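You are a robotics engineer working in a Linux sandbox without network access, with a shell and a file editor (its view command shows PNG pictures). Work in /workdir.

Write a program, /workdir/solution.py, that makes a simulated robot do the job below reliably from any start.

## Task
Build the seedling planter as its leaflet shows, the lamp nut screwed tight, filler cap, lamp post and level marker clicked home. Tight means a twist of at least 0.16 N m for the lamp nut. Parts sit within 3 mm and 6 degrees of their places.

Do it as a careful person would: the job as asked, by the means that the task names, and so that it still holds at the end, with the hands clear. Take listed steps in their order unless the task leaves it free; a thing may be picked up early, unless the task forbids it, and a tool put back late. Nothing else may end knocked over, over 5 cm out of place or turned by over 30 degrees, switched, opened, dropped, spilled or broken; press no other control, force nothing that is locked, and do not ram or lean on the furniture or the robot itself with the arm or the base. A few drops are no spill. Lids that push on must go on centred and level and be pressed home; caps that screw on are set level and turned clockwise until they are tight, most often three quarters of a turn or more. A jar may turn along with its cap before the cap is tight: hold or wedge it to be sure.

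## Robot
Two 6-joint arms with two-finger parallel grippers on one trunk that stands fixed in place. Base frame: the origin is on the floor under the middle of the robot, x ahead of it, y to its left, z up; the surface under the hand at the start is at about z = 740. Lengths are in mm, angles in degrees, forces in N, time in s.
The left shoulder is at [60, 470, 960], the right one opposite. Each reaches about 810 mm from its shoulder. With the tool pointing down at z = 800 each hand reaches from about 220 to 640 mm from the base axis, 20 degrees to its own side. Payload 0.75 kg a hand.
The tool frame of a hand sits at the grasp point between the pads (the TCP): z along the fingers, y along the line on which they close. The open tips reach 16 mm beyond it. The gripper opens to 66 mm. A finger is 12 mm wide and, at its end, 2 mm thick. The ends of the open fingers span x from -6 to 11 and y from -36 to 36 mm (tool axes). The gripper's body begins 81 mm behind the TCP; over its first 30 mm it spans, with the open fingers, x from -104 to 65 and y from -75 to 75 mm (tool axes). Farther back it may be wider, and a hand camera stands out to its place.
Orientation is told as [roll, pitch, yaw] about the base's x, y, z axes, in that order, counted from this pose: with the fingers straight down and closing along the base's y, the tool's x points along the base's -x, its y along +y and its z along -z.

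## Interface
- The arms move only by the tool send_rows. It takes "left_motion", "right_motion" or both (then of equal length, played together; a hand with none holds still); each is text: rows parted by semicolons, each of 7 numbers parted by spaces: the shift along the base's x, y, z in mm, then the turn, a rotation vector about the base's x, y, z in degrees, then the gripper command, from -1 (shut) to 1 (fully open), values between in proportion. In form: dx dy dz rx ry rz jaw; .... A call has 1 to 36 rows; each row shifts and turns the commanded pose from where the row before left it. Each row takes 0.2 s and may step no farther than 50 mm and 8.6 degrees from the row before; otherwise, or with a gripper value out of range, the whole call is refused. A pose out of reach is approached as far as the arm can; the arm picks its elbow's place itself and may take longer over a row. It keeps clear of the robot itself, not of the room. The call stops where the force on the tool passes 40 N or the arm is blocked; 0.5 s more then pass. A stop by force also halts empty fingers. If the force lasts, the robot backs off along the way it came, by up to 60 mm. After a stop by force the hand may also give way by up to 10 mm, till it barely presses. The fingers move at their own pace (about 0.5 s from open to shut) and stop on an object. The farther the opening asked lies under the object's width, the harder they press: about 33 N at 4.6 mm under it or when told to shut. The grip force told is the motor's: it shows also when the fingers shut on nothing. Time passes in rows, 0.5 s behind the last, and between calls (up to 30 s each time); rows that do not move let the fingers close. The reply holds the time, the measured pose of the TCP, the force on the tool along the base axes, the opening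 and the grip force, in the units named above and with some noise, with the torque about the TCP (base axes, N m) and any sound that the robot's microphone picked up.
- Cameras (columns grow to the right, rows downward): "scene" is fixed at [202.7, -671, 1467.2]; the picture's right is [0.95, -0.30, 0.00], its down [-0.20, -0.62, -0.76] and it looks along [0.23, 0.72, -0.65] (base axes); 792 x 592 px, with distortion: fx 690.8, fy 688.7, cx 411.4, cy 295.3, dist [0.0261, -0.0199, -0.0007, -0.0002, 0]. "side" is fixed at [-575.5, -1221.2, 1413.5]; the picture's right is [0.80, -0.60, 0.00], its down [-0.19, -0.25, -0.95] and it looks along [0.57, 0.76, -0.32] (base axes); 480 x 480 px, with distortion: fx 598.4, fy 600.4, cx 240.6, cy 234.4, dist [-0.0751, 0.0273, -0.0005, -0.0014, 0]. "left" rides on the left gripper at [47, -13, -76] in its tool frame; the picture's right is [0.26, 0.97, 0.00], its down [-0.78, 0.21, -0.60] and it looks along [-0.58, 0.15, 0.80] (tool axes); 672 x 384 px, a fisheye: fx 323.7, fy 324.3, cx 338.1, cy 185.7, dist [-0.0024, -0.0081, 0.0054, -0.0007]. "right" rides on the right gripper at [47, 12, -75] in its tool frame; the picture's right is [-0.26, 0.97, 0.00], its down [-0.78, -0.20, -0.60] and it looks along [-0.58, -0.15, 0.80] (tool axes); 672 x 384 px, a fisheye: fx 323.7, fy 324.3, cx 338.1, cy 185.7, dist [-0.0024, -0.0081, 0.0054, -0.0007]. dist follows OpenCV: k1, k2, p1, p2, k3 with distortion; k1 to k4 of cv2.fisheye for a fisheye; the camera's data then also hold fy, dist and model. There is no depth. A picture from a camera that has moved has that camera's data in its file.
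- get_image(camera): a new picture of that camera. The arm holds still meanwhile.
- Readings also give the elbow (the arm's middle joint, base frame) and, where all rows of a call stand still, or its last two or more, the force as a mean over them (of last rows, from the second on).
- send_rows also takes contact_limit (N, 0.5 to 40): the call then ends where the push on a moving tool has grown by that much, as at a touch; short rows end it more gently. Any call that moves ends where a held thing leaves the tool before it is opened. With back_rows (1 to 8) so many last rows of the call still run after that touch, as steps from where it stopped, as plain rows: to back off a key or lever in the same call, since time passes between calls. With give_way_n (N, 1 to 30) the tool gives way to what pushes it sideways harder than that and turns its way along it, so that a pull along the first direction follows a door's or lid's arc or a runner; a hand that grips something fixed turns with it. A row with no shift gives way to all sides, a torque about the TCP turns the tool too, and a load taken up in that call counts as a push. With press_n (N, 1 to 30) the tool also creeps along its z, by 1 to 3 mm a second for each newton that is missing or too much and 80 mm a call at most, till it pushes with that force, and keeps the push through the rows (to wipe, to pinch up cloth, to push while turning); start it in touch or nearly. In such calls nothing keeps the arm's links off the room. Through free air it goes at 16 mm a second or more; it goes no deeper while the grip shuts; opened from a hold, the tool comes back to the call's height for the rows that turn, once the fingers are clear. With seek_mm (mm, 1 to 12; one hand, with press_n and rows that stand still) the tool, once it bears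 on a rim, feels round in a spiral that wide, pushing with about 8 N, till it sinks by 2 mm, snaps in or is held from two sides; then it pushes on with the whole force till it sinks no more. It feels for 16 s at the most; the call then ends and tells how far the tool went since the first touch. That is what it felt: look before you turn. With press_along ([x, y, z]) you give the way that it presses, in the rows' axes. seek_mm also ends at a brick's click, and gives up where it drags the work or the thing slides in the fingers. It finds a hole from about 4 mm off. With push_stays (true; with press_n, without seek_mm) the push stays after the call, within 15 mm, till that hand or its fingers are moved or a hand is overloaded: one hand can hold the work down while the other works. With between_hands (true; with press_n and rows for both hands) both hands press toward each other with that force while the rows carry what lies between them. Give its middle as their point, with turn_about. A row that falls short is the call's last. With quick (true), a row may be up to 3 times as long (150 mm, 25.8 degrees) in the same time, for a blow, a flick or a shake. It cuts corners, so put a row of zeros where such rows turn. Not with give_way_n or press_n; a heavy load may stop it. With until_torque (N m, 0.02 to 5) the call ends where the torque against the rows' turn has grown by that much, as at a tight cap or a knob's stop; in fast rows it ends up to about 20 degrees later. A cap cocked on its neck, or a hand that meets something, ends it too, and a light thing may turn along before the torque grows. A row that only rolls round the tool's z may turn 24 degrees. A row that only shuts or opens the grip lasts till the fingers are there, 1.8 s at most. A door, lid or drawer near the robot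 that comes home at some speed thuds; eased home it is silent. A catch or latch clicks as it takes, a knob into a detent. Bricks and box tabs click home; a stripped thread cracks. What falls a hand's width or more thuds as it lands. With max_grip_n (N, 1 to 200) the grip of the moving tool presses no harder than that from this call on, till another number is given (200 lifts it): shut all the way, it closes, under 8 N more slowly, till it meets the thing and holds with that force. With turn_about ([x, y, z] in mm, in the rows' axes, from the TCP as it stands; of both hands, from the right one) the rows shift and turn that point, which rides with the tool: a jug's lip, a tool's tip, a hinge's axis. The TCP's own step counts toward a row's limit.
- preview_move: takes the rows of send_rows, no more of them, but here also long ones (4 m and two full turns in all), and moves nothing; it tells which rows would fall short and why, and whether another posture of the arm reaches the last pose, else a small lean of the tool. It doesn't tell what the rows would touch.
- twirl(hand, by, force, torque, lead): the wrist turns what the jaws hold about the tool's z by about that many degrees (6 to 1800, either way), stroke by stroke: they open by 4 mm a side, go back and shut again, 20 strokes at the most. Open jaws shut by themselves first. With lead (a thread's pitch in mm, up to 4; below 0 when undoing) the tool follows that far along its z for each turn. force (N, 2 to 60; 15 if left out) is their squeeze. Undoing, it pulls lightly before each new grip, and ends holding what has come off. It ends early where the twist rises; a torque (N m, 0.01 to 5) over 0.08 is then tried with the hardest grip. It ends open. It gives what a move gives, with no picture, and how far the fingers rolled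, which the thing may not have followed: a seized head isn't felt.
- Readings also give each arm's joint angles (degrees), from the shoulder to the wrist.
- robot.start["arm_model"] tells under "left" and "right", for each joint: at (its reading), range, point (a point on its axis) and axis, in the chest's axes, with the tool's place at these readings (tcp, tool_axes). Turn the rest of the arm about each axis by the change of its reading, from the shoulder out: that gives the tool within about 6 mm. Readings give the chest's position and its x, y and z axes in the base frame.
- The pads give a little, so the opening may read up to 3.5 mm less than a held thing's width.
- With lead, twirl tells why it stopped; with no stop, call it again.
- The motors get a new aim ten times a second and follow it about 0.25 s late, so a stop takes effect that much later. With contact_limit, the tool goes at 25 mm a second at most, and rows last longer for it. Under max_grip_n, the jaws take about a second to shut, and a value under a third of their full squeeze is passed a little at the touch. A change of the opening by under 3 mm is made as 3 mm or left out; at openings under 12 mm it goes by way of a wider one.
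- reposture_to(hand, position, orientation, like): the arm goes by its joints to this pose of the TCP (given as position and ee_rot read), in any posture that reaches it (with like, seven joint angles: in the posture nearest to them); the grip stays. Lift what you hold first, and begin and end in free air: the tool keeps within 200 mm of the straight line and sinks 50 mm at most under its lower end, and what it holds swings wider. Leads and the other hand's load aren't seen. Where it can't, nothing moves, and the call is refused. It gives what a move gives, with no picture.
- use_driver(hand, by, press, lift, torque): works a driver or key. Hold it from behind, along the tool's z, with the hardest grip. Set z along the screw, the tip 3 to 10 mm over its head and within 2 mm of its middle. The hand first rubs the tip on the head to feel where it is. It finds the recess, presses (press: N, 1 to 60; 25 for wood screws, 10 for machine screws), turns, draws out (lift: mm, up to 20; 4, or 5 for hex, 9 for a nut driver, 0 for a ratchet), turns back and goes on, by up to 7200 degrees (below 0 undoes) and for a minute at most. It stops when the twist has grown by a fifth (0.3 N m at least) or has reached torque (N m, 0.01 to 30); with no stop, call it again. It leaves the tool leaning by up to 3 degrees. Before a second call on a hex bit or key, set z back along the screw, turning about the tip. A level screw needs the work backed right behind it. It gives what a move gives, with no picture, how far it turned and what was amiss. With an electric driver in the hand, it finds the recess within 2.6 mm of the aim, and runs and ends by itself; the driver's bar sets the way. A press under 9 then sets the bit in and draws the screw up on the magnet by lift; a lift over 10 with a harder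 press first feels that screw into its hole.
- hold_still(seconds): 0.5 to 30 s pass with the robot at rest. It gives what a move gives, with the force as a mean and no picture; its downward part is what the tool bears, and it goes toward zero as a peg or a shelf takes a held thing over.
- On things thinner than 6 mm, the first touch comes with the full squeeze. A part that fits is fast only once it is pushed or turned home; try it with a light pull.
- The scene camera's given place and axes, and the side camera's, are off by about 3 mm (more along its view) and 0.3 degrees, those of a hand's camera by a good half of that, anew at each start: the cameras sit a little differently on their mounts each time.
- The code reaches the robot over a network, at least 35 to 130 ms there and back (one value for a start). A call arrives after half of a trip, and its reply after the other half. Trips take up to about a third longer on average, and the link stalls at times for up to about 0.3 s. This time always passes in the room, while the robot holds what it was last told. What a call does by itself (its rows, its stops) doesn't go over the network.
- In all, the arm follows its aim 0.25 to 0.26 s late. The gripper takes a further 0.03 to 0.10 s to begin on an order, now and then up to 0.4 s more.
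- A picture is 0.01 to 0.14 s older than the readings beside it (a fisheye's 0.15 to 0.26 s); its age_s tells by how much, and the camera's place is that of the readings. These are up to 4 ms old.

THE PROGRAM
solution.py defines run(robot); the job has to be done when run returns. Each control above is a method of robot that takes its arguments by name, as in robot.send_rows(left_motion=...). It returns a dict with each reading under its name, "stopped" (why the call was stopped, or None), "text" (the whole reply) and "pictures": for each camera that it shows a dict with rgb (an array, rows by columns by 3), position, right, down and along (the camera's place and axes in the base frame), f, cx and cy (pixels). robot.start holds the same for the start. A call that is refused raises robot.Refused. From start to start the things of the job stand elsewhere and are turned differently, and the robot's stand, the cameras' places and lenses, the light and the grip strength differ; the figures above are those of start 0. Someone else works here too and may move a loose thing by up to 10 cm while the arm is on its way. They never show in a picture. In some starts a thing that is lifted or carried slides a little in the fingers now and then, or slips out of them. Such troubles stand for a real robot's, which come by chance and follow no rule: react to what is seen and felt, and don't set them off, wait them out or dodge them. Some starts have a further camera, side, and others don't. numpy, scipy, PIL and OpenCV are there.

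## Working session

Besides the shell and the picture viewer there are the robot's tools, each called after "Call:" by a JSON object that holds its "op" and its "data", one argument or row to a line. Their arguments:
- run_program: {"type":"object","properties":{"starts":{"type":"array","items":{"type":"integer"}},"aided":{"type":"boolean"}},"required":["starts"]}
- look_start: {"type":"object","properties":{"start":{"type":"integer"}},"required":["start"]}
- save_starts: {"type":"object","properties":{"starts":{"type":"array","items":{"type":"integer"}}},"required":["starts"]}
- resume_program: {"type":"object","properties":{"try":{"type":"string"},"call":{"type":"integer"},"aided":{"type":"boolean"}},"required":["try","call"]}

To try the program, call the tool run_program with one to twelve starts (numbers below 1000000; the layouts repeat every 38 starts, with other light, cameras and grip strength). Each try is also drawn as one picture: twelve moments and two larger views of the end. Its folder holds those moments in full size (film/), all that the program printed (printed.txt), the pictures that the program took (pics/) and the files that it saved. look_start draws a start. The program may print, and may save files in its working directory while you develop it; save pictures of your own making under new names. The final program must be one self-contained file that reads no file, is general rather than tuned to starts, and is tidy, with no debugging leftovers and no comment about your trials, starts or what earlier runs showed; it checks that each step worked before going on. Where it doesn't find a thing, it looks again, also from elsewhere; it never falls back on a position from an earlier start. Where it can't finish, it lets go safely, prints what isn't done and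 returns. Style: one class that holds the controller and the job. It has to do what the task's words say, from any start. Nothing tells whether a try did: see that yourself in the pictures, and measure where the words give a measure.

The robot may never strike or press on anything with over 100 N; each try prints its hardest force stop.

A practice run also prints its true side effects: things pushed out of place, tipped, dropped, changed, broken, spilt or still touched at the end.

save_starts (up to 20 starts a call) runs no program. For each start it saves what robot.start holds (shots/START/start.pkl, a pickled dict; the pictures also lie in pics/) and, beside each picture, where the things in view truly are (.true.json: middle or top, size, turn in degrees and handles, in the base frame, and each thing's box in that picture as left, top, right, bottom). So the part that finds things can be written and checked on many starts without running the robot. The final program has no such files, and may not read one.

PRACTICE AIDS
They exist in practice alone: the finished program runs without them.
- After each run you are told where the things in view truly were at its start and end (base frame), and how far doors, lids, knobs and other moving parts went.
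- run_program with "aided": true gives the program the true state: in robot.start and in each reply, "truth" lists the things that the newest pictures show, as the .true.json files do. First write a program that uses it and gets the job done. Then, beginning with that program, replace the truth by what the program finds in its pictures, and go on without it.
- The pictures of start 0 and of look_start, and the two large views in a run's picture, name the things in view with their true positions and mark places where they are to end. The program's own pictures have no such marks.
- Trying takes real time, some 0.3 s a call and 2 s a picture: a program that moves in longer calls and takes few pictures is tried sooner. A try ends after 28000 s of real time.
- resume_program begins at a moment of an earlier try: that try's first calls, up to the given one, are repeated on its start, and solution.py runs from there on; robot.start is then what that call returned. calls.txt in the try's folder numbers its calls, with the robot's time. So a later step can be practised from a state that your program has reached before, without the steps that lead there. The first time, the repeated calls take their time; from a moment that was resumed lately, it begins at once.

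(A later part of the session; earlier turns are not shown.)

```bash
cd /workdir && ls && wc -l src/*.py
```

```text
__pycache__
ba.py
build.sh
dbg.py
dev.py
devrun.py
geo.py
geo_old.py
kin.py
models.py
pics
planter.py
runs
shots
solution.py
src
src_bak1
start0
v
vis.py
  243 src/1_geo.py
  257 src/2_eye.py
  221 src/3_models.py
  350 src/4_class.py
  161 src/5_plan.py
  431 src/6_job.py
 1663 total
```

```bash
cd /workdir && cat src/1_*.py src/2_*.py
```

```text
"""Builds the seedling planter with two soft arms and their hand cameras.

Models of the parts are fitted to the edges in the hand cameras' pictures. One Kalman filter holds the
parts' poses and the errors of the arms' readings. The arms are driven in joint space, ahead of their
friction. Lengths are in mm; angles are in radians, but yaw and tilt are in degrees.
"""
import itertools
import math
from types import SimpleNamespace as Bag

import cv2
import numpy as np
from scipy.linalg import block_diag
from scipy.spatial.transform import Rotation

TABLE = 740.0
DEGREE = math.pi / 180
UP = np.array([0.0, 0.0, 1.0])
QUADRANTS = np.array([(-1, -1), (-1, 1), (1, -1), (1, 1)])


# ---------------------------------------------------------------- poses

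def skew(v):
    return np.array([[0, -v[2], v[1]], [v[2], 0, -v[0]], [-v[1], v[0], 0]])


def turn(v):
    """Rotation matrix of a rotation vector."""
    return cv2.Rodrigues(np.array(v, float))[0]


def frame(p=(0, 0, 0), R=None):
    T = np.eye(4)
    T[:3, 3] = p
    if R is not None:
        T[:3, :3] = R
    return T


def upright(x, y, z=TABLE, yaw=0.0):
    return frame((x, y, z), turn((0, 0, yaw * DEGREE)))


def nudge(v):
    """The pose of a shift and a rotation vector."""
    return frame(v[:3], turn(v[3:]))


def inverse(T):
    return frame(-T[:3, :3].T @ T[:3, 3], T[:3, :3].T)


def difference(A, B):
    """The nudge that leads from pose A to pose B, in A's axes."""
    T = inverse(A) @ B
    return np.r_[T[:3, 3], Rotation.from_matrix(T[:3, :3]).as_rotvec()]


def adjoint(T):
    """Carries a small nudge from T's frame to its parent's."""
    A = np.zeros((6, 6))
    A[:3, :3] = A[3:, 3:] = T[:3, :3]
    A[:3, 3:] = skew(T[:3, 3]) @ T[:3, :3]
    return A


def apply(T, P):
    return np.asarray(P, float) @ T[:3, :3].T + T[:3, 3]


def norm(v):
    return np.linalg.norm(v, axis=-1)


def unit(v):
    return v / (norm(v)[..., None] + 1e-12)


def yaw_of(T):
    return math.atan2(T[1, 0], T[0, 0]) / DEGREE


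def lean_of(T):
    """The angle between a pose's z and its parent's, in degrees."""
    return math.acos(np.clip(T[2, 2], -1, 1)) / DEGREE


def wrap(angle, period=360.0):
    return (angle + period / 2) % period - period / 2


def pointing(yaw, tilt):
    """The tool's orientation, its fingers swung from straight down toward yaw by tilt."""
    return frame(R=turn((0, 0, yaw * DEGREE)) @ turn((0, (180 - tilt) * DEGREE, 0)))


# ---------------------------------------------------------------- shapes

# Per colour: log brightness, log red/blue and log greenness, each against the table top; then their spreads.
COLOURS = ['table', 'white', 'black', 'brown', 'blue', 'red', 'green', 'clear', 'wood', 'steel']
TINTS = np.array([(-0.1, 0, 0), (0.25, 0.24, -0.015), (-1.15, 0.08, -0.01), (-0.8, 0.6, -0.01), (-0.4, -0.85, 0.07),
                  (-0.4, 1.25, -0.45), (-0.3, -0.03, 0.19), (-0.05, 0.11, 0.012), (-0.2, 0.9, 0.05),
                  (-0.15, 0.08, -0.01)])
SPREADS = np.array([(0.3, 0.032, 0.018), (0.3, 0.05, 0.022), (0.35, 0.09, 0.05), (0.35, 0.15, 0.045), (0.35, 0.3, 0.08),
                    (0.4, 0.35, 0.2), (0.4, 0.08, 0.07), (0.25, 0.035, 0.02), (0.35, 0.2, 0.06), (0.3, 0.04, 0.02)])
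TO_TINT = np.array([(1 / 3, 1 / 3, 1 / 3), (1, 0, -1), (-0.5, 1, -0.5)], np.float32)


def lathe(colour, profile, at=(0, 0), core=(0, 0)):
    """A body, or with colour None a hollow: a rising profile of (radius, height, bevel) swept round a rectangle."""
    profile = np.array([(*row, 0)[:3] for row in profile], float)
    at, core = np.array(at, float), np.array(core, float)
    half = core + profile[:, 0].max()
    return Bag(colour=colour, profile=profile, at=at, core=core,
               lo=np.r_[at - half, profile[0, 1]], hi=np.r_[at + half, profile[-1, 1]])


def rod(colour, radius, z, at=(0, 0), bevel=0.0):
    return lathe(colour, [(radius, z[0]), (radius, z[1], bevel)], at)


def block(colour, half, z, at=(0, 0), bevel=0.0):
    corner = max(bevel, 0.2)
    return lathe(colour, [(corner, z[0], bevel), (corner, z[1], bevel)], at, np.subtract(half, corner))


def filled(parts, P):
    """For each point the number (from 1) of the part that it lies in, else 0."""
    out = np.zeros(P.shape[:-1], int)
    x, y, z = P[..., 0], P[..., 1], P[..., 2]
    for i, part in enumerate(parts):
        lo, hi = part.lo, part.hi
        hit = (z > lo[2]) & (z < hi[2]) & (x > lo[0]) & (x < hi[0]) & (y > lo[1]) & (y < hi[1])
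        off = np.maximum(abs(np.c_[x[hit], y[hit]] - part.at) - part.core, 0)
        hit[hit] = np.hypot(*off.T) < np.interp(z[hit], part.profile[:, 1], part.profile[:, 0])
        out[hit] = i + 1 if part.colour else 0
    return out


def distance(parts, P):
    """About how far each point lies outside the parts; hollows are open upward."""
    out = np.full(len(P), np.inf)
    for part in parts:
        off = abs(P[:, :2] - part.at) - part.core
        side = np.hypot(*np.maximum(off, 0).T) + np.minimum(off.max(1), 0) - part.profile[:, 0].max()
        below = part.lo[2] - P[:, 2]
        if part.colour:
            end = np.maximum(below, P[:, 2] - part.hi[2])
            out = np.minimum(out, np.hypot(np.maximum(side, 0), np.maximum(end, 0)) + np.clip(side, end, None).clip(None, 0))
        else:
            out = np.maximum(out, -np.maximum(side, below))
    return out


def ring(part, radius):
    """Points round a part at that radius from its core, and their outward directions."""
    t = np.linspace(0, 2 * np.pi, int(np.clip(radius * 4.5, 20, 44)) * (radius > 2.5), endpoint=False) + 0.05
    out = [np.c_[np.cos(t), np.sin(t)]]
    points = [np.sign(out[0]) * part.core]
    for a, b in ((0, 1), (1, 0)):
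        n = int(min(part.core[b] / 1.2, 12 + part.core[b] / 5))
        along = np.outer((np.arange(n) * 2 + 1 - n) / max(n, 1), np.eye(2)[b] * part.core)
        for side in (-1, 1):
            out.append(np.tile(np.eye(2)[a] * side, (n, 1)))
            points.append(out[-1] * part.core + along)
    out = np.vstack(out)
    return part.at + np.vstack(points) + radius * out, out


def shape(*parts):
    """A thing's model: its parts, those of their edges that lie on its surface, and their flanks."""
    edges, flanks = [], []
    for i, part in enumerate(parts):
        rz = part.profile[:, :2]
        steps = np.diff(np.vstack([[-1, rz[0, 1]], rz, [-1, rz[-1, 1]]]), axis=0)
        faces = unit(np.c_[steps[:, 1], -steps[:, 0]])
        for k, (radius, z, bevel) in enumerate(part.profile):
            P, out = ring(part, radius)
            one = np.ones((len(P), 1))
            if faces[k] @ faces[k + 1] < 0.9:
                edges.append(np.c_[P, z * one, out * faces[k, 0], one * faces[k, 1],
                                   out * faces[k + 1, 0], one * faces[k + 1, 1], bevel * one])
            if k and part.colour and steps[k, 1] > 4:
                free = rz[k - 1, 1] + part.profile[k - 1, 2], z - bevel
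                n = int(min((free[1] - free[0]) / 2.2, 30)) + 1
                for height in np.linspace(*free, 2 * n + 1)[1::2]:
                    for corner in np.unique(QUADRANTS * np.sign(part.core), axis=0):
                        flanks.append([*(part.at + corner * part.core), np.interp(height, rz[:, 1], rz[:, 0]), height,
                                       *faces[k], *corner, i])
    E = np.vstack(edges)
    around = QUADRANTS[:, :1] * E[:, None, 3:6] + QUADRANTS[:, 1:] * E[:, None, 6:9]
    inside = filled(parts, E[:, None, :3] + 0.3 * around)
    colours = np.array([0] + [COLOURS.index(p.colour or 'table') for p in parts])
    count = (inside > 0).sum(1)
    seam = (count == 3) & np.array([len(set(c)) > 2 for c in colours[inside]])
    keep = (count == 1) | seam
    E, inside, seam = E[keep], inside[keep], seam[keep]
    signs = np.where(seam[:, None], QUADRANTS[inside.argmin(1)], -QUADRANTS[inside.argmax(1)])
    lo, hi = np.min([p.lo for p in parts], 0), np.max([p.hi for p in parts], 0)
    return Bag(parts=parts, colours=colours, lo=lo, hi=hi, middle=(lo + hi) / 2, size=norm(hi - lo) / 2,
               P=E[:, :3], n1=E[:, 3:6] * signs[:, :1], n2=E[:, 6:9] * signs[:, 1:], bevel=E[:, 9] * ~seam, seam=seam,
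               part=inside.max(1), flanks=np.tile(flanks, (2, 1)))


def contour(model, eye):
    """The model's edges as seen from eye (in its own frame), hidden ones included."""
    view = unit(eye - model.P)
    a, b = (model.n1 * view).sum(1), (model.n2 * view).sum(1)
    outline = (a * b < 0) & ~model.seam
    across = unit(np.cross(np.cross(model.n1, model.n2), view))
    middle = unit(model.n1 + model.n2)
    across *= np.where((across * middle).sum(1) < 0, -1, 1)[:, None]
    bulge = np.where(outline[:, None], across, middle)
    P = model.P + model.bevel[:, None] * (bulge - model.n1 - model.n2)
    x, y, r, z, nr, nz, cx, cy, part = model.flanks.T
    cos = (r + nz / nr * (z - eye[2])) / (np.hypot(eye[0] - x, eye[1] - y) + 1e-6)
    t = np.arctan2(eye[1] - y, eye[0] - x) + np.arccos(np.clip(cos, -1, 1)) * np.repeat([-1, 1], len(x) // 2)
    c, s = np.cos(t), np.sin(t)
    normal = np.c_[nr * c, nr * s, nz]
    crease = (np.minimum(a, b) > 0.06) & (model.bevel < 1.6)
    return Bag(P=np.vstack([P, np.c_[x + r * c, y + r * s, z]]), across=np.vstack([across, normal]),
               lift=np.vstack([0.6 * bulge + 0.5 * model.bevel[:, None] * middle, 0.6 * normal]),
               outline=np.r_[outline, np.ones(len(x), bool)], part=np.r_[model.part, part.astype(int) + 1],
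               seen=np.r_[outline | crease, (abs(cos) < 0.97) & (c * cx >= 0) & (s * cy >= 0)])


def pierced(model, A, B):
    """For the lines from the points A to B: the first part of the model that each meets (from 1), else 0."""
    d = B - A + 1e-9
    t0, t1 = (model.lo - A) / d, (model.hi - A) / d
    near = np.clip(np.minimum(t0, t1).max(1), 0, 1)
    far = np.clip(np.maximum(t0, t1).min(1), 0, 1)
    hit = np.flatnonzero(far > near)
    out = np.zeros(len(A), int)
    if len(hit):
        n = int(np.clip(model.size, 20, 56))
        t = near[hit, None] + (far - near)[hit, None] * ((np.arange(n) + 0.5) / n) ** 1.3
        inside = filled(model.parts, A[hit, None] + t[..., None] * d[hit, None])
        out[hit] = inside[np.arange(len(hit)), (inside > 0).argmax(1)]
    return out


# ---------------------------------------------------------------- pictures

MOUNT = frame((47.23, -12.4, -75.65), Rotation.from_matrix(
    [[0.256, -0.7758, -0.5767], [0.9667, 0.2054, 0.1527], [0, -0.5966, 0.8025]]).as_matrix())
MOUNTS = {'left': MOUNT, 'right': np.diag([1, -1, 1, 1.0]) @ MOUNT @ np.diag([-1, 1, 1, 1.0])}
# A finger in the tool's frame, y counted outward from its pad: two convex hulls, and three sharp edges.
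FINGER_HULLS = [np.array([(-1.2, 0, 16), (9, 0, 16.3), (-1.2, 2.4, 16), (8.5, 2.4, 16), (-28, 7.5, -60), (22, 6, -47),
                          (21.5, 26, -45), (-28, 26, -60), (22, 6, -66), (22, 26, -66)]),
                np.array([(x, y, z) for y in (4.5, 25.5)
                          for x, z in ((22, -43), (29, -46), (32, -51), (31, -57), (24, -61), (22, -72), (0, -66))])]
FINGER_EDGES = [((-2.39, 0.32, 12.6), (-20.83, 5.38, -39), 30), ((9.28, 3.83, 12.5), (16.47, 18.31, -22.5), 24),
                ((7.8, 0.13, 16.23), (1.2, 0, 15.97), 8)]


def project(pic, P):
    """Pixels of points given in the fisheye camera's frame."""
    k = pic.dist
    r = np.hypot(P[..., 0], P[..., 1]) + 1e-9
    t = np.minimum(np.arctan2(r, P[..., 2]), 1.6)
    t2 = t * t
    bent = t * (1 + t2 * (k[0] + t2 * (k[1] + t2 * (k[2] + t2 * k[3]))))
    return P[..., :2] * (bent / r)[..., None] * pic.focal + pic.centre


def rays(pic, uv):
    """Unit rays of pixels, in the camera's frame."""
    m = (uv - pic.centre) / pic.focal
    for _ in range(3):
        t = norm(m)[:, None] + 1e-9
        P = np.c_[m * np.sin(t) / t, np.cos(t)]
        m = m + (uv - project(pic, P)) / pic.focal
    return P


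def pixels(pic, uv):
    """Rows and columns of the nearest pixels."""
    height, width = pic.free.shape
    return (uv[..., 1] + 0.5).astype(int).clip(0, height - 1), (uv[..., 0] + 0.5).astype(int).clip(0, width - 1)


def picture(data, mount, gap):
    """A hand camera's reply, with the pixels that neither the fingers nor the lens's rim hide."""
    rgb = np.asarray(data['rgb']) + np.float32(3)
    pic = Bag(rgb=rgb, focal=np.array([data['f'], data['fy']]), centre=np.array([data['cx'], data['cy']]),
              dist=np.array(data['dist']))
    rows, columns = np.indices(rgb.shape[:2])
    mask = (np.hypot(columns - pic.centre[0], rows - pic.centre[1]) > 345).astype(np.uint8)
    mask[[0, -1]] = mask[:, [0, -1]] = 1
    t = np.linspace(0, 1, 7)[:, None, None, None]
    for side in (1, -1):
        for hull in FINGER_HULLS:
            P = apply(inverse(mount), (hull + [0, gap / 2, 0]) * [1, side, 1])
            lines = project(pic, P[:, None] + t * (P - P[:, None])).round().astype(np.int32)
            for a, b, c in itertools.combinations(range(len(P)), 3):
                cv2.fillPoly(mask, [np.vstack([lines[:, a, b], lines[:, b, c], lines[:, c, a]])], 1)
    pic.free = cv2.dilate(mask, np.ones((7, 7), np.uint8)) == 0
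    return pic


def table_colour(pic, about, reach):
    """Log brightness, redness and greenness of the lit table top, sought within reach of about; None if little is seen."""
    tint = np.log(cv2.GaussianBlur(pic.rgb, (0, 0), 1.5)[pic.free][::3]) @ TO_TINT.T
    tint = tint[(abs(tint[:, 1] - about[1]) < reach) & (abs(tint[:, 2] - about[2]) < 0.06) & (tint[:, 0] > 3.9)]
    if len(tint) < 2500:
        return None
    counts, bins = np.histogram(tint[:, 1], 45, (-0.55, -0.1))
    tint = tint[abs(tint[:, 1] - bins[np.convolve(counts, np.ones(5), 'same').argmax()] - 0.005) < 0.04]
    return np.median(tint[tint[:, 0] >= np.median(tint[:, 0])], 0) if len(tint) else None


def develop(pic, table):
    """Adds the picture's colours, balanced on the table top, and each pixel's chance of being each colour."""
    rgb = pic.rgb / np.float32(np.exp(np.linalg.solve(TO_TINT, table)))
    pic.linear = cv2.GaussianBlur(rgb, (0, 0), 0.7) @ TO_TINT.T
    tint = cv2.split(np.log(cv2.GaussianBlur(rgb, (0, 0), 1.1)) @ TO_TINT.T)
    odds = np.zeros((len(COLOURS), *pic.free.shape), np.float32)
    for i in range(len(COLOURS) - 1):
        miss = sum(((layer - float(m)) / float(s)) ** 2 for layer, m, s in zip(tint, TINTS[i], SPREADS[i]))
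        odds[i] = 1 / float(SPREADS[i].prod()) / np.square(np.square(1 + miss / 10) * (1 + miss / 10))
    pic.chance = odds / (odds.sum(0) + 0.5)


def visible_edges(pic, model, pose, others=()):
    """The seen edges of a model at pose (camera's frame) and the colours on both sides; others are (model, pose)."""
    eye = inverse(pose)[:3, 3]
    c = contour(model, eye)
    uv = project(pic, apply(pose, c.P))
    start = c.P + c.lift
    bare = np.flatnonzero(c.seen)
    bare = bare[pierced(model, start[bare], eye) == 0]
    i = bare[pic.free[pixels(pic, uv[bare])]]
    end = start + 300 * unit(c.P - eye)
    behind = np.zeros(len(start), int)
    for other, place in others:
        there = inverse(place) @ pose
        i = i[pierced(other, apply(there, start[i]), apply(there, eye)) == 0]
        hit = other.colours[pierced(other, apply(there, start[i]), apply(there, end[i]))]
        behind[i] = np.where(hit > 0, hit, behind[i])
    hit = model.colours[pierced(model, start[i], end[i])]
    inner, outer = model.colours[c.part[i]], np.where(hit > 0, hit, behind[i])
    return placed(pic, pose, Bag(P=c.P[i], across=c.across[i], inner=inner, outer=outer, outline=c.outline[i],
                                 border=c.outline[i] & (inner != outer), share=len(i) / max(len(bare), 1)))


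def placed(pic, pose, edges):
    """Gives edges their pixels and normals at pose, and how far each moves along its normal with a nudge of the pose."""
    P, across = apply(pose, edges.P), edges.across @ pose[:3, :3].T
    edges.uv = project(pic, P)
    slope = (project(pic, P[:, None] + 0.01 * np.eye(3)) - edges.uv[:, None]) / 0.01
    along = np.einsum('nij,ni->nj', slope, np.cross(across, P))
    normal = unit(np.c_[-along[:, 1], along[:, 0]])
    edges.normal = normal * np.sign(np.einsum('nij,ni,nj->n', slope, across, normal))[:, None]
    moves = np.einsum('nij,nj->ni', slope, edges.normal) @ pose[:3, :3]
    edges.moves = np.c_[moves, np.cross(edges.P, moves)]
    return edges


def find_edges(pic, edges, reach):
    """How far along its normal each edge truly lies (pixels), and how clear it is (0 to 1)."""
    steps = np.arange(-reach - 1.5, reach + 1.6, 0.5)
    side = np.c_[-edges.normal[:, 1], edges.normal[:, 0]][:, None]
    spots = edges.uv[:, None] + steps[:, None] * edges.normal[:, None]
    line = sum(cv2.remap(pic.linear, (spots + k * side).astype(np.float32), None, cv2.INTER_LINEAR,
                         borderMode=cv2.BORDER_REPLICATE) for k in (-1.2, 0, 1.2)) / 3
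    drop = line[:, :-4] - line[:, 4:]
    light = np.exp(TINTS[:, :1])
    colours = np.c_[light, light * TINTS[:, 1:]]
    key = unit((colours[edges.inner] - colours[edges.outer]) * [0.12, 0.6, 1]) * [0.3, 0.8, 1]
    plain = ~edges.border | (edges.inner == COLOURS.index('steel'))
    # Among other parts the shade washes colours out, so there the step in brightness counts by itself too.
    shaded = 0.2 * drop[..., 0] * np.sign(key[:, :1]) * (edges.outer[:, None] > 0)
    strength = np.where(plain[:, None], 0.25 * abs(drop[..., 0]), np.maximum((drop * key[:, None]).sum(2), shaded))
    a, b, c = strength[:, :-2], strength[:, 1:-1], strength[:, 2:]
    score = ((b >= a) & (b > c)) * np.clip(b, 0, 0.06) * np.exp(-0.5 * (steps[3:-3] / (0.6 * reach)) ** 2)
    rows, best = np.arange(len(score)), score.argmax(1)
    a, b, c = a[rows, best], b[rows, best], c[rows, best]
    offset = steps[3:-3][best] + 0.25 * np.clip((a - c) / (a - 2 * b + c - 1e-9), -1, 1)
    return offset, (score[rows, best] > 0) * np.clip((b - 0.008) / 0.04, 0, 1) * np.where(plain, 0.5, 1)


def contrast(pic, edges, chosen, shifts, depth):
    """For each shift (pixels): how well the chosen edges part their own colour from the rest, from -1 to 1."""
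    i = np.flatnonzero(chosen & (edges.inner != COLOURS.index('steel')))
    i = i[::len(i) // 90 + 1]
    inside, outside = (pixels(pic, edges.uv[i] + shifts[:, None] + k * depth * edges.normal[i]) for k in (-1, 1))
    step = pic.chance[(edges.inner[i], *inside)] - pic.chance[(edges.inner[i], *outside)]
    return (step * pic.free[inside] * pic.free[outside]).sum(1) / max(len(i), 1)


def fit(pic, model, pose, spread, others=()):
    """Fits a model to the picture from pose (camera's frame), whose nudge has the covariance spread.

    Gives the pose found, what the picture alone tells about a nudge of it, and how well it fits; None if out of view.
    """
    edges = visible_edges(pic, model, pose, others)
    if edges.border.sum() < 10:
        return None
    doubt = 3 * np.sqrt(((edges.moves @ spread) * edges.moves).sum(1).max())
    move = np.zeros(6)
    if doubt > 4:
        steps = np.linspace(-1, 1, 2 * int(min(doubt, 18)) + 1) * min(doubt, 70)
        shifts = np.stack(np.meshgrid(steps, steps), -1).reshape(-1, 2)
        score = contrast(pic, edges, edges.border, shifts, 1 + steps[1] - steps[0]) - 0.15 * (norm(shifts) / doubt) ** 2
        weighted = edges.moves.T * 5 / len(edges.P)
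        move = spread @ np.linalg.solve(np.eye(6) + weighted @ edges.moves @ spread,
                                        weighted @ edges.normal @ shifts[score.argmax()])
    first = min(doubt, 4 + 40 * model.size / norm(apply(pose, model.middle)), 14)
    for k, reach in enumerate([r for r in (14, 10, 7, 5) if r <= first] + [4, 3, 2, 2]):
        found = pose @ nudge(move)
        if doubt > 4 and (k == 0 or reach == 3):
            edges = visible_edges(pic, model, found, others)
            if edges.border.sum() < 10:
                return None
        offset, clear = find_edges(pic, placed(pic, found, edges), reach)
        weight = clear / (1 + (3 * offset / reach) ** 2) ** 2 / max(0.5, reach / 3) ** 2
        # The last column lets the whole outline swell, as blur and errors of the model make it seem to.
        swell = edges.outline * (0.25 + 0.1 * norm(edges.moves[:, :3]))
        moves = np.c_[edges.moves, swell]
        sums = (moves.T * weight) @ np.c_[moves, offset]
        sums = sums[:6] - np.outer(sums[:6, 6], sums[6]) / (sums[6, 6] + 1)
        weights, pull = sums[:, :6], sums[:, 7]
        move = spread @ np.linalg.solve(np.eye(6) + weights @ spread, pull + weights @ move)
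    close = (abs(offset) < 0.8 + 0.25 * norm(edges.moves[:, :3])) & (clear > 0.1)
    # Borders in the shade of other parts may not show, so those against the table can vouch for the fit alone.
    score, support, parting = max((close[chosen].mean() + max(parting, 0) / 2, close[chosen].mean(), parting)
                                  for chosen in (edges.border, edges.border & (edges.outer == 0))
                                  if chosen.sum() >= min(20, edges.border.sum())
                                  for parting in contrast(pic, edges, chosen, np.zeros((1, 2)), 2.5))
    return Bag(pose=found, weights=weights, pull=pull, edges=edges, count=edges.border.sum(), share=edges.share,
               support=support, contrast=parting, score=score)


def fit_mount(pic, mount, gap):
    """The camera's true pose on the tool, from the open fingers' edges in its picture."""
    P = np.vstack([np.linspace(a, b, n) for a, b, n in FINGER_EDGES])
    along = np.vstack([np.tile(np.subtract(b, a), (n, 1)) for a, b, n in FINGER_EDGES])
    P, along, out = (np.vstack([v, v * [1, -1, 1]]) for v in (P + [0, gap / 2, 0], along, P - [4, 2, 0]))
    across = np.cross(along, P - mount[:3, 3])
    black = np.full(len(P), COLOURS.index('black'))
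    edges = Bag(P=P, across=unit(across * (across * out).sum(1)[:, None]), inner=black, outer=0 * black, border=black > 0)
    prior = np.diag(np.array([1.5, 1.5, 1.8, 0.002, 0.002, 0.002]) ** -2.0)
    move = np.zeros(6)
    for reach in (16, 14, 10, 6, 4, 3, 2, 2):
        found = mount @ nudge(move)
        offset, clear = find_edges(pic, placed(pic, inverse(found), edges), reach)
        moves = -edges.moves @ adjoint(found)
        weighted = moves.T * clear / (1 + (2 * offset / reach) ** 2) ** 2 / max(0.7, reach / 4) ** 2
        move = move + np.linalg.solve(weighted @ moves + prior, weighted @ offset - prior @ move)
    return mount @ nudge(move)


def patches(pic, camera, chance, height, cell, swell):
    """The likely pixels, cast onto a level plane: the middles of the cells of each connected patch."""
    rows, columns = np.nonzero(cv2.blur(chance, (3, 3))[::2, ::2] > 0.55)
    sight = rays(pic, 2.0 * np.c_[columns, rows]) @ camera[:3, :3].T
    sight = sight[sight[:, 2] < -0.3]
    spots = camera[:2, 3] + sight[:, :2] * ((height - camera[2, 3]) / sight[:, 2:])
    grid = np.zeros((np.ptp(WORK_AREA, axis=0) // cell + 1).astype(int), np.uint8)
    grid[tuple(((spots[within(spots, WORK_AREA)] - WORK_AREA[0]) // cell).astype(int).T)] = 1
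    count, labels = cv2.connectedComponents(cv2.dilate(grid, np.ones((2 * swell + 1,) * 2, np.uint8)))
    return [(np.argwhere(labels == k) + 0.5) * cell + WORK_AREA[0] for k in range(1, count)
            if 0.15 < grid[labels == k].sum() / 100]


def guesses(pic, camera, model, rests, unknown):
    """Poses on the table, the likeliest first, at which the model's outline would bound its colours among unknown."""
    body = model.parts[0]
    seed, size = (body.lo + body.hi) / 2, norm(body.hi - body.lo) / 2
    cell = np.clip(size / 10, 2, 9)
    own = pic.chance[np.unique(model.colours)[1:]].sum(0)
    found = []
    for spots in patches(pic, camera, pic.chance[model.colours[1]] * unknown, apply(rests[0], seed)[2], cell, 2):
        spots = spots[::len(spots) // 900 + 1]
        for rest in rests:
            shifts = np.c_[spots - apply(rest, seed)[:2], np.zeros(len(spots))]
            eye = apply(inverse(rest), camera[:3, 3] - np.median(shifts, 0))
            c = contour(model, eye)
            i = np.flatnonzero(c.outline & c.seen & (model.colours[c.part] != COLOURS.index('steel')))
            i = i[::len(i) // 90 + 1]
            start, sight = c.P[i] + c.lift[i], 300 * unit(c.P[i] - eye)
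            i = i[pierced(model, start, start - sight) + pierced(model, start, start + sight) == 0]
            inside, outside = (pixels(pic, project(pic, apply(inverse(camera), shifts[:, None] + apply(rest, P))))
                               for P in (c.P[i] - cell * c.across[i], c.P[i] + cell * c.across[i]))
            step = np.where(pic.free[inside] & pic.free[outside], own[inside] * unknown[inside] - own[outside], 0.15)
            score = step.sum(1) / max(len(i), 1)
            found += [(score[k], frame(shifts[k]) @ rest) for k in np.argsort(-score)[:40] if score[k] > 0.3]
    poses = []
    for _, pose in sorted(found, key=lambda entry: -entry[0]):
        if all(norm(apply(pose, seed) - apply(p, seed)) > size or np.trace(p[:3, :3].T @ pose[:3, :3]) < 0.9 for p in poses):
            poses.append(pose)
    return poses[:6]


def within(P, area):
    return ((P[..., :2] > area[0]) & (P[..., :2] < area[1])).all(-1)
```

```bash
cd /workdir && cat src/3_*.py
```

```text
# ---------------------------------------------------------------- the kit

WORK_AREA = np.array([(235, -490), (860, 650)])
HOLES = [(x, -22) for x in (-105, -35, 35, 105)]
STEM, NECK, FENCE, SOCKET = (105, 30), (-105, 30), (-45, 28.2), (0, 78.2)


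def on_side(foot, top):
    """The pose of a thing that lies on two points (radius, height) of its profile."""
    slope = math.atan2(top[0] - foot[0], top[1] - foot[1])
    return frame((-top[1] / 2, 0, foot[0] * math.cos(slope) - foot[1] * math.sin(slope)), turn((0, math.pi / 2 - slope, 0)))


def kind(parts, grips, fold=24, count=1, drop=0, sure=1.0, fallen=(), stands=True):
    """A kind of part: it looks the same fold times in a turn, and a fit that scores sure is taken to be it.

    Its grips, the best first, are (pinch point, the tool's possible yaws, width). It is let go drop above its seat.
    """
    return Bag(model=shape(*parts), grips=grips, fold=fold, count=count, drop=drop, sure=sure, fallen=fallen,
               parked=STANDING if stands else fallen[0])


ANY, ALONG, ACROSS = range(0, 360, 15), (0, 180), (90, 270)
STANDING = np.eye(4)
POST = [block('steel', (7.95, 7.95), (10, 174.7)), block('black', (11.7, 11.7), (149.7, 155)), rod('steel', 2.7, (174, 188))]
HOLDER = [block('wood', (21.7, 21.7), (0, 30))]
KINDS = {
    'trough': kind([lathe('green', [(10.1, 0, 4.5), (10.7, 62, 2.4)], core=(134.1, 49.1)),
                    block('green', (17.7, 19.5), (0, 62), (0, 76.5)),
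                    lathe(None, [(5.7, 6), (5.7, 62, 2.4)], core=(134.1, 49.1)), block(None, (8.3, 8.3), (20, 62), SOCKET),
                    block('black', (19.15, 15.1), (6, 12.5), FENCE), block(None, (17.95, 13.9), (6, 12.5), FENCE),
                    rod('black', 17.6, (6, 16), STEM), rod(None, 16.5, (6, 16), STEM)],
                   [((142.3, -10, 48), ACROSS, 6), ((-112, -57.3, 48), ALONG, 6)], fold=1, sure=1.1),
    'deck': kind([block('white', (145, 59.2), (7, 10.5)), block('white', (26, 6), (8, 33.5), (0, 19.8), 1.5),
                  rod('white', 13.3, (9, 22.7), NECK), rod(None, 10.2, (7, 22.7), NECK), rod(None, 5.2, (7, 10.5), STEM),
                  *[rod(None, 17.4, (7, 10.5), at) for at in HOLES]], [((0, 19.8, 20), ALONG, 12)], fold=1, sure=1.1),
    'head': kind([block('white', (11, 40), (0, 18.3), (0, -50)), block('white', (13.9, 13.9), (0, 22.3)),
                  block(None, (8.3, 8.3), (0, 22.3)), block('white', (124.8, 23), (0, 18.3), (0, -100), 3.8)],
                 [((0, 0, 11), [270], 28), ((0, 0, 11), [90], 28)], fold=1, sure=1.1),
    'post': kind(HOLDER + POST, [((0, 0, 164), ALONG + ACROSS, 16)], fold=4, sure=0.9,
                 fallen=[on_side((7.95, 10), (11.7, 149.7))], stands=False),
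    'pump': kind([block('black', (17, 13), (0, 24.6), bevel=1.5), rod('blue', 6.9, (24.6, 50), bevel=1)],
                 [((0, 0, 18), ACROSS, 34), ((0, 0, 18), ALONG, 26), ((0, 0, 37), ANY, 14)], fold=2,
                 fallen=[on_side((17, 0), (17, 25)), on_side((13, 0), (13, 25)) @ upright(0, 0, 0, 90)]),
    'pot': kind([lathe('black', [(14, 0), (17.2, 32)]), rod('black', 20.1, (32, 41), bevel=0.3),
                 lathe(None, [(12, 3), (14.7, 41)])], [((0, 0, 37), ANY, 40)], count=4, drop=4,
                fallen=[on_side((14, 0), (20.1, 32))]),
    'plug': kind([lathe('brown', [(11.5, 0), (14.6, 50)])], [((0, 0, 43), ANY, 29)], count=4, drop=5,
                 fallen=[on_side((11.5, 0), (14.6, 50))]),
    'dome': kind([lathe('clear', [(23, 0), (21.6, 41, 8.5)])], [((0, 0, 24), ANY, 45)], count=4, sure=0.6,
                 fallen=[on_side((23, 0), (21.9, 33))]),
    'float': kind([rod('white', 15, (0, 18.5), bevel=1), lathe('white', [(4.05, 18.5), (4.05, 83), (2.7, 85)])],
                  [((0, 0, 34), ANY, 8), ((0, 0, 60), ANY, 8)],
                  fallen=[on_side((15, 0), (15, 18)), on_side((15, 18), (4, 83))]),
    'cap': kind([rod('blue', 16.4, (0, 15.7), bevel=1)], [((0, 0, 9.5), ANY, 33)]),
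    'nut': kind([lathe('black', [(14.7, 0, 2), (14.7, 16.5, 0.5)])], [((0, 0, 9.5), ANY, 29)], sure=0.85),
    'marker': kind([lathe('red', [(8, 0), (8, 11), (5, 15)])], [((0, 0, 8), ANY, 16)], fallen=[on_side((8, 0), (8, 11))]),
}
BARE_POST, EMPTY_HOLDER = shape(*POST), shape(*HOLDER)
LEAFLET, LEAFLET_SLOPE = kind([block('white', (150, 212), (-2, 2), (150, 0))], [], fold=1), frame(R=turn((0, -60 * DEGREE, 0)))
# Kept clear of: the robot's stand, the wall, and the part of the table to the right of the kit.
SURROUNDINGS = [(shape(block('black', half, (0, height))), upright(*at)) for at, half, height in (
    ((23, 0), (160, 700), 95), ((550, 760), (500, 100), 600), ((600, -680), (400, 200), 45))]
WORKPLACE = upright(392, 20, yaw=180)
PINCH = np.array([4, 0, 11.0])
TILTS = (0, 10, -10, 20, -20, 30, -30, 38, -38, 45, -45, 52, -52)


def fitting(parent, seat, entry, reach=0, lean=0, slack=2, force=0, tilts=TILTS, pinch=PINCH):
    """How a part goes in: its seat on its parent, how high above it they first meet, and the push that clicks it home.

    It enters leaning by so many degrees, with slack between its leading side and the wall there. That side is reach
    from its axis, below 0 where it goes over a peg. The tool holds it at its point pinch, by one of the tilts.
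    """
    return Bag(parent=parent, seat=frame(seat), entry=entry, reach=reach, lean=lean * DEGREE, slack=slack * bool(lean),
               force=force, tilts=tilts, pinch=pinch)


# The leaflet's steps, in its order.
FITTINGS = {
    'pump': [fitting('trough', (*FENCE, 6), 6.5, 21, 7)],
    'float': [fitting('trough', (*STEM, 6), 10, 15, 7)],
    'deck': [fitting('trough', (0, 0, 56), 28)],
    'marker': [fitting('deck', (*STEM, 26.5), 8.5, force=22)],
    'cap': [fitting('deck', (*NECK, 11), 11.7, -16, 7, force=22)],
    'pot': [fitting('deck', (*at, -21.5), 32) for at in HOLES[::-1]],
    'plug': [fitting('deck', (*at, -19.5), 39) for at in HOLES[::-1]],
    'dome': [fitting('deck', (*at, 10.5), 9, -23, 6) for at in HOLES[::-1]],
    'post': [fitting('trough', (*SOCKET, 26.5), 25.5, 11, 8, 4, force=22, tilts=(0, -38, -45, -52))],
    'head': [fitting('post', (0, 0, 155), 20, -11, 8, 3)],
    'nut': [fitting('post', (0, 0, 182.6), 5.4, tilts=(0,), pinch=np.array([1, 0, 11.0]))],
}
SETTING_DOWN = fitting(None, (0, 0, 0), 24, tilts=TILTS + (58, -58))
STROKE, TIGHT = 148 * DEGREE, 0.3
EASY = 6


def towed(start, point, marks):
    """The poses that the trough slides through as a point of it is drawn from mark to mark."""
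    route = [start]
    for mark in marks:
        at = apply(route[-1], point)[:2]
        arm, step = at - route[-1][:2, 3], mark - at
        T = upright(0, 0, yaw=yaw_of(route[-1]) + (arm[0] * step[1] - arm[1] * step[0]) / (125 ** 2 + arm @ arm) / DEGREE)
        route.append(frame(np.r_[mark - apply(T, point)[:2], 0]) @ T)
    return route


# ---------------------------------------------------------------- an arm

UPPER_ARM, FOREARM, WRIST = np.array([59.6, 0, 300]), 300.0, 199.8
FLANGE = np.array([[0, 0, 1], [0, 1, 0], [-1, 0, 0.0]])
LIMITS = np.array([(-160, -98, -64, -168, 12, -170), (160, 66, 82, 168, 120, 170)]) * DEGREE
COMPLIANCE = np.array([0.27, 0.43, 0.3, 2.0, 0.9, 1.0]) * DEGREE / 1000
FRICTION = np.array([0.13, 1.1, 0.5, 0.2, 0.22, 0.18]) * DEGREE
LOCAL_LAG = np.array([0.04, 0.12, 0.12, 0.08, 0.1, 0.06]) * DEGREE


def forward(shoulder, q):
    """The tool's pose at the joint angles q, and a point on each joint's axis with its direction."""
    upper = turn((0, 0, q[0])) @ turn((0, q[1], 0))
    fore = upper @ turn((0, q[2], 0)) @ turn((q[3], 0, 0))
    hand = fore @ turn((0, q[4], 0)) @ turn((q[5], 0, 0))
    elbow = shoulder + upper @ UPPER_ARM
    wrist = elbow + FOREARM * fore[:, 0]
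    return (frame(wrist + WRIST * hand[:, 0], hand @ FLANGE), np.array([shoulder, shoulder, elbow, wrist, wrist, wrist]),
            np.array([UP, upper[:, 1], upper[:, 1], fore[:, 0], fore[:, 1], hand[:, 0]]))


def backward(shoulder, tool):
    """The joint angles of a tool's pose, elbow up; a stretched arm if it is out of reach."""
    x, y, z = tool[:3, 3] - WRIST * tool[:3, 2] - shoulder
    span, upper = math.hypot(x, y, z), math.hypot(*UPPER_ARM)
    bend = math.acos(max(-1, min(1, (span ** 2 - upper ** 2 - FOREARM ** 2) / (2 * upper * FOREARM))))
    rise = math.atan2(z, math.hypot(x, y)) + math.atan2(FOREARM * math.sin(bend), upper + FOREARM * math.cos(bend))
    crank, swing = math.atan2(UPPER_ARM[2], UPPER_ARM[0]), math.atan2(y, x)
    M = turn((0, rise - bend, 0)) @ turn((0, 0, -swing)) @ tool[:3, :3] @ FLANGE.T
    return np.array([swing, crank - rise, bend - crank, math.atan2(M[1, 0], -M[2, 0]),
                     math.acos(max(-1, min(1, M[0, 0]))), math.atan2(M[0, 1], M[0, 2])])


def torques(points, axes, at, force):
    """The joints' torques (N mm) from a force at a point of the tool."""
    return (axes * np.cross(at - points, force)).sum(1)


def weight_on_joints(shoulder, q):
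    """About what the arm's own weight puts on each joint, in N m."""
    tool, points, axes = forward(shoulder, q)
    masses = [(tool[:3, 3] - 110 * tool[:3, 2], 6), (points[3], 3), (points[2], 2)]
    return sum(torques(points, axes, at, -0.008 * UP) * (np.arange(6) < joints) for at, joints in masses)


def lattice(x, y, z, radius):
    """Balls of a radius at all combinations of these coordinates."""
    return np.array([(*p, radius) for p in itertools.product(x, y, z)], float)


def hand_balls(opening):
    """Balls (x, y, z, radius) in the tool's frame that stand for the hand with its cameras."""
    finger = [lattice(np.linspace(*x, 3), y, [z], radius) for x, y, z, radius in (
        ((-1, 9), (0, 2.4), 16, 0), ((-4, 10.5), (0.8, 5.7), 8, 0.5), ((-7, 12), (1.6, 9), 0, 1),
        ((-11, 15), (2.6, 13), -10, 1), ((-15, 18), (3.5, 17), -20, 1.5), ((-21, 22), (6, 15, 23.5), -35, 2),
        ((-26, 30), (8, 17, 25), -50, 3), ((-20, 20), (30, 40), -59, 4))]
    finger = np.vstack(finger) + [0, opening / 2, 0, 0]
    return np.vstack([finger, finger * [1, -1, 1, 1], lattice((-18, 0, 18), np.linspace(-71, 71, 11), [-89], 8),
                      lattice((28, 45, 62), (-18, 0, 18), (-75, -90), 10),
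                      lattice((-35, -55, -75, -96), (-15, 15), (-108, -134), 12),
                      lattice([0], [0], (-125, -150, -175, -200), 42)])


def grasp(point, yaw, tilt, pinch=PINCH):
    """The tool's pose in a thing's frame when it pinches that point."""
    return frame(point) @ pointing(yaw, tilt) @ frame(-pinch)


def points_of(model, pose, radius=0):
    """Some points of a model's edges at a pose, as balls."""
    P = apply(pose, model.P[::len(model.P) // 150 + 1])
    return np.c_[P, np.full(len(P), radius)]


def lifted(T, rise):
    return frame((0, 0, rise)) @ T


def backed(tool, way):
    return tool @ frame((0, 0, -way))


def awkwardness(tool):
    """A cost for a tilted tool, and for a camera that looks at the fingertips from low down."""
    sight = tool[:3, :3] @ unit(PINCH - MOUNT[:3, 3] * [1, 0, 1])
    return ((180 - lean_of(tool)) / 35) ** 2 + (max(math.acos(-sight[2]) / DEGREE - 42, 0) / 20) ** 2


def straight(start, goal):
    way = difference(start, goal)
    return [start @ nudge(way * share) for share in np.linspace(0, 1, int(norm(way[:3]) / 12) + 2)]


def paced(shoulder, path, fastest=42):
    """The rows along a path of joint angles: slow at both ends, and within a row's limits between."""
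    tools = [forward(shoulder, q)[0] for q in path]
    steps = np.array([difference(a, b) for a, b in zip(tools, tools[1:])])
    way = np.r_[0, np.cumsum(np.maximum(norm(steps[:, :3]), 310 * norm(steps[:, 3:])) + 1e-6)]
    marks = [0]
    while marks[-1] < way[-1]:
        marks.append(marks[-1] + min(fastest, 10 + 0.8 * marks[-1], 2.5 + 0.5 * (way[-1] - marks[-1])))
    return np.array([np.interp(marks[1:], way, joint) for joint in path.T]).T


HOVER, PICK_SPARE, PLACE_SPARE = 50, 18, 9
# What the arm's error model leaves over, and the least error of a fit.
LOCAL_ERROR = np.array([0.6, 0.6, 0.6, 0.12 * DEGREE, 0.12 * DEGREE, 0.12 * DEGREE])
FIT_ERROR = np.array([0.15, 0.15, 0.2, 0.15 * DEGREE, 0.15 * DEGREE, 0.1 * DEGREE])
SURVEY = [[(450, 90), (570, 70), (540, 280), (690, 430), (430, 450)], [(450, -40), (570, -30), (540, -210), (690, -320), (420, -330)]]
SEARCH_SPOTS = np.array([(x, y) for y in (60, 260, 480, -140, -340) for x in (340, 520, 700)])
PARKING_SPOTS = np.array([(x, y) for x in range(262, 600, 20) for y in range(-420, 560, 20)])
```

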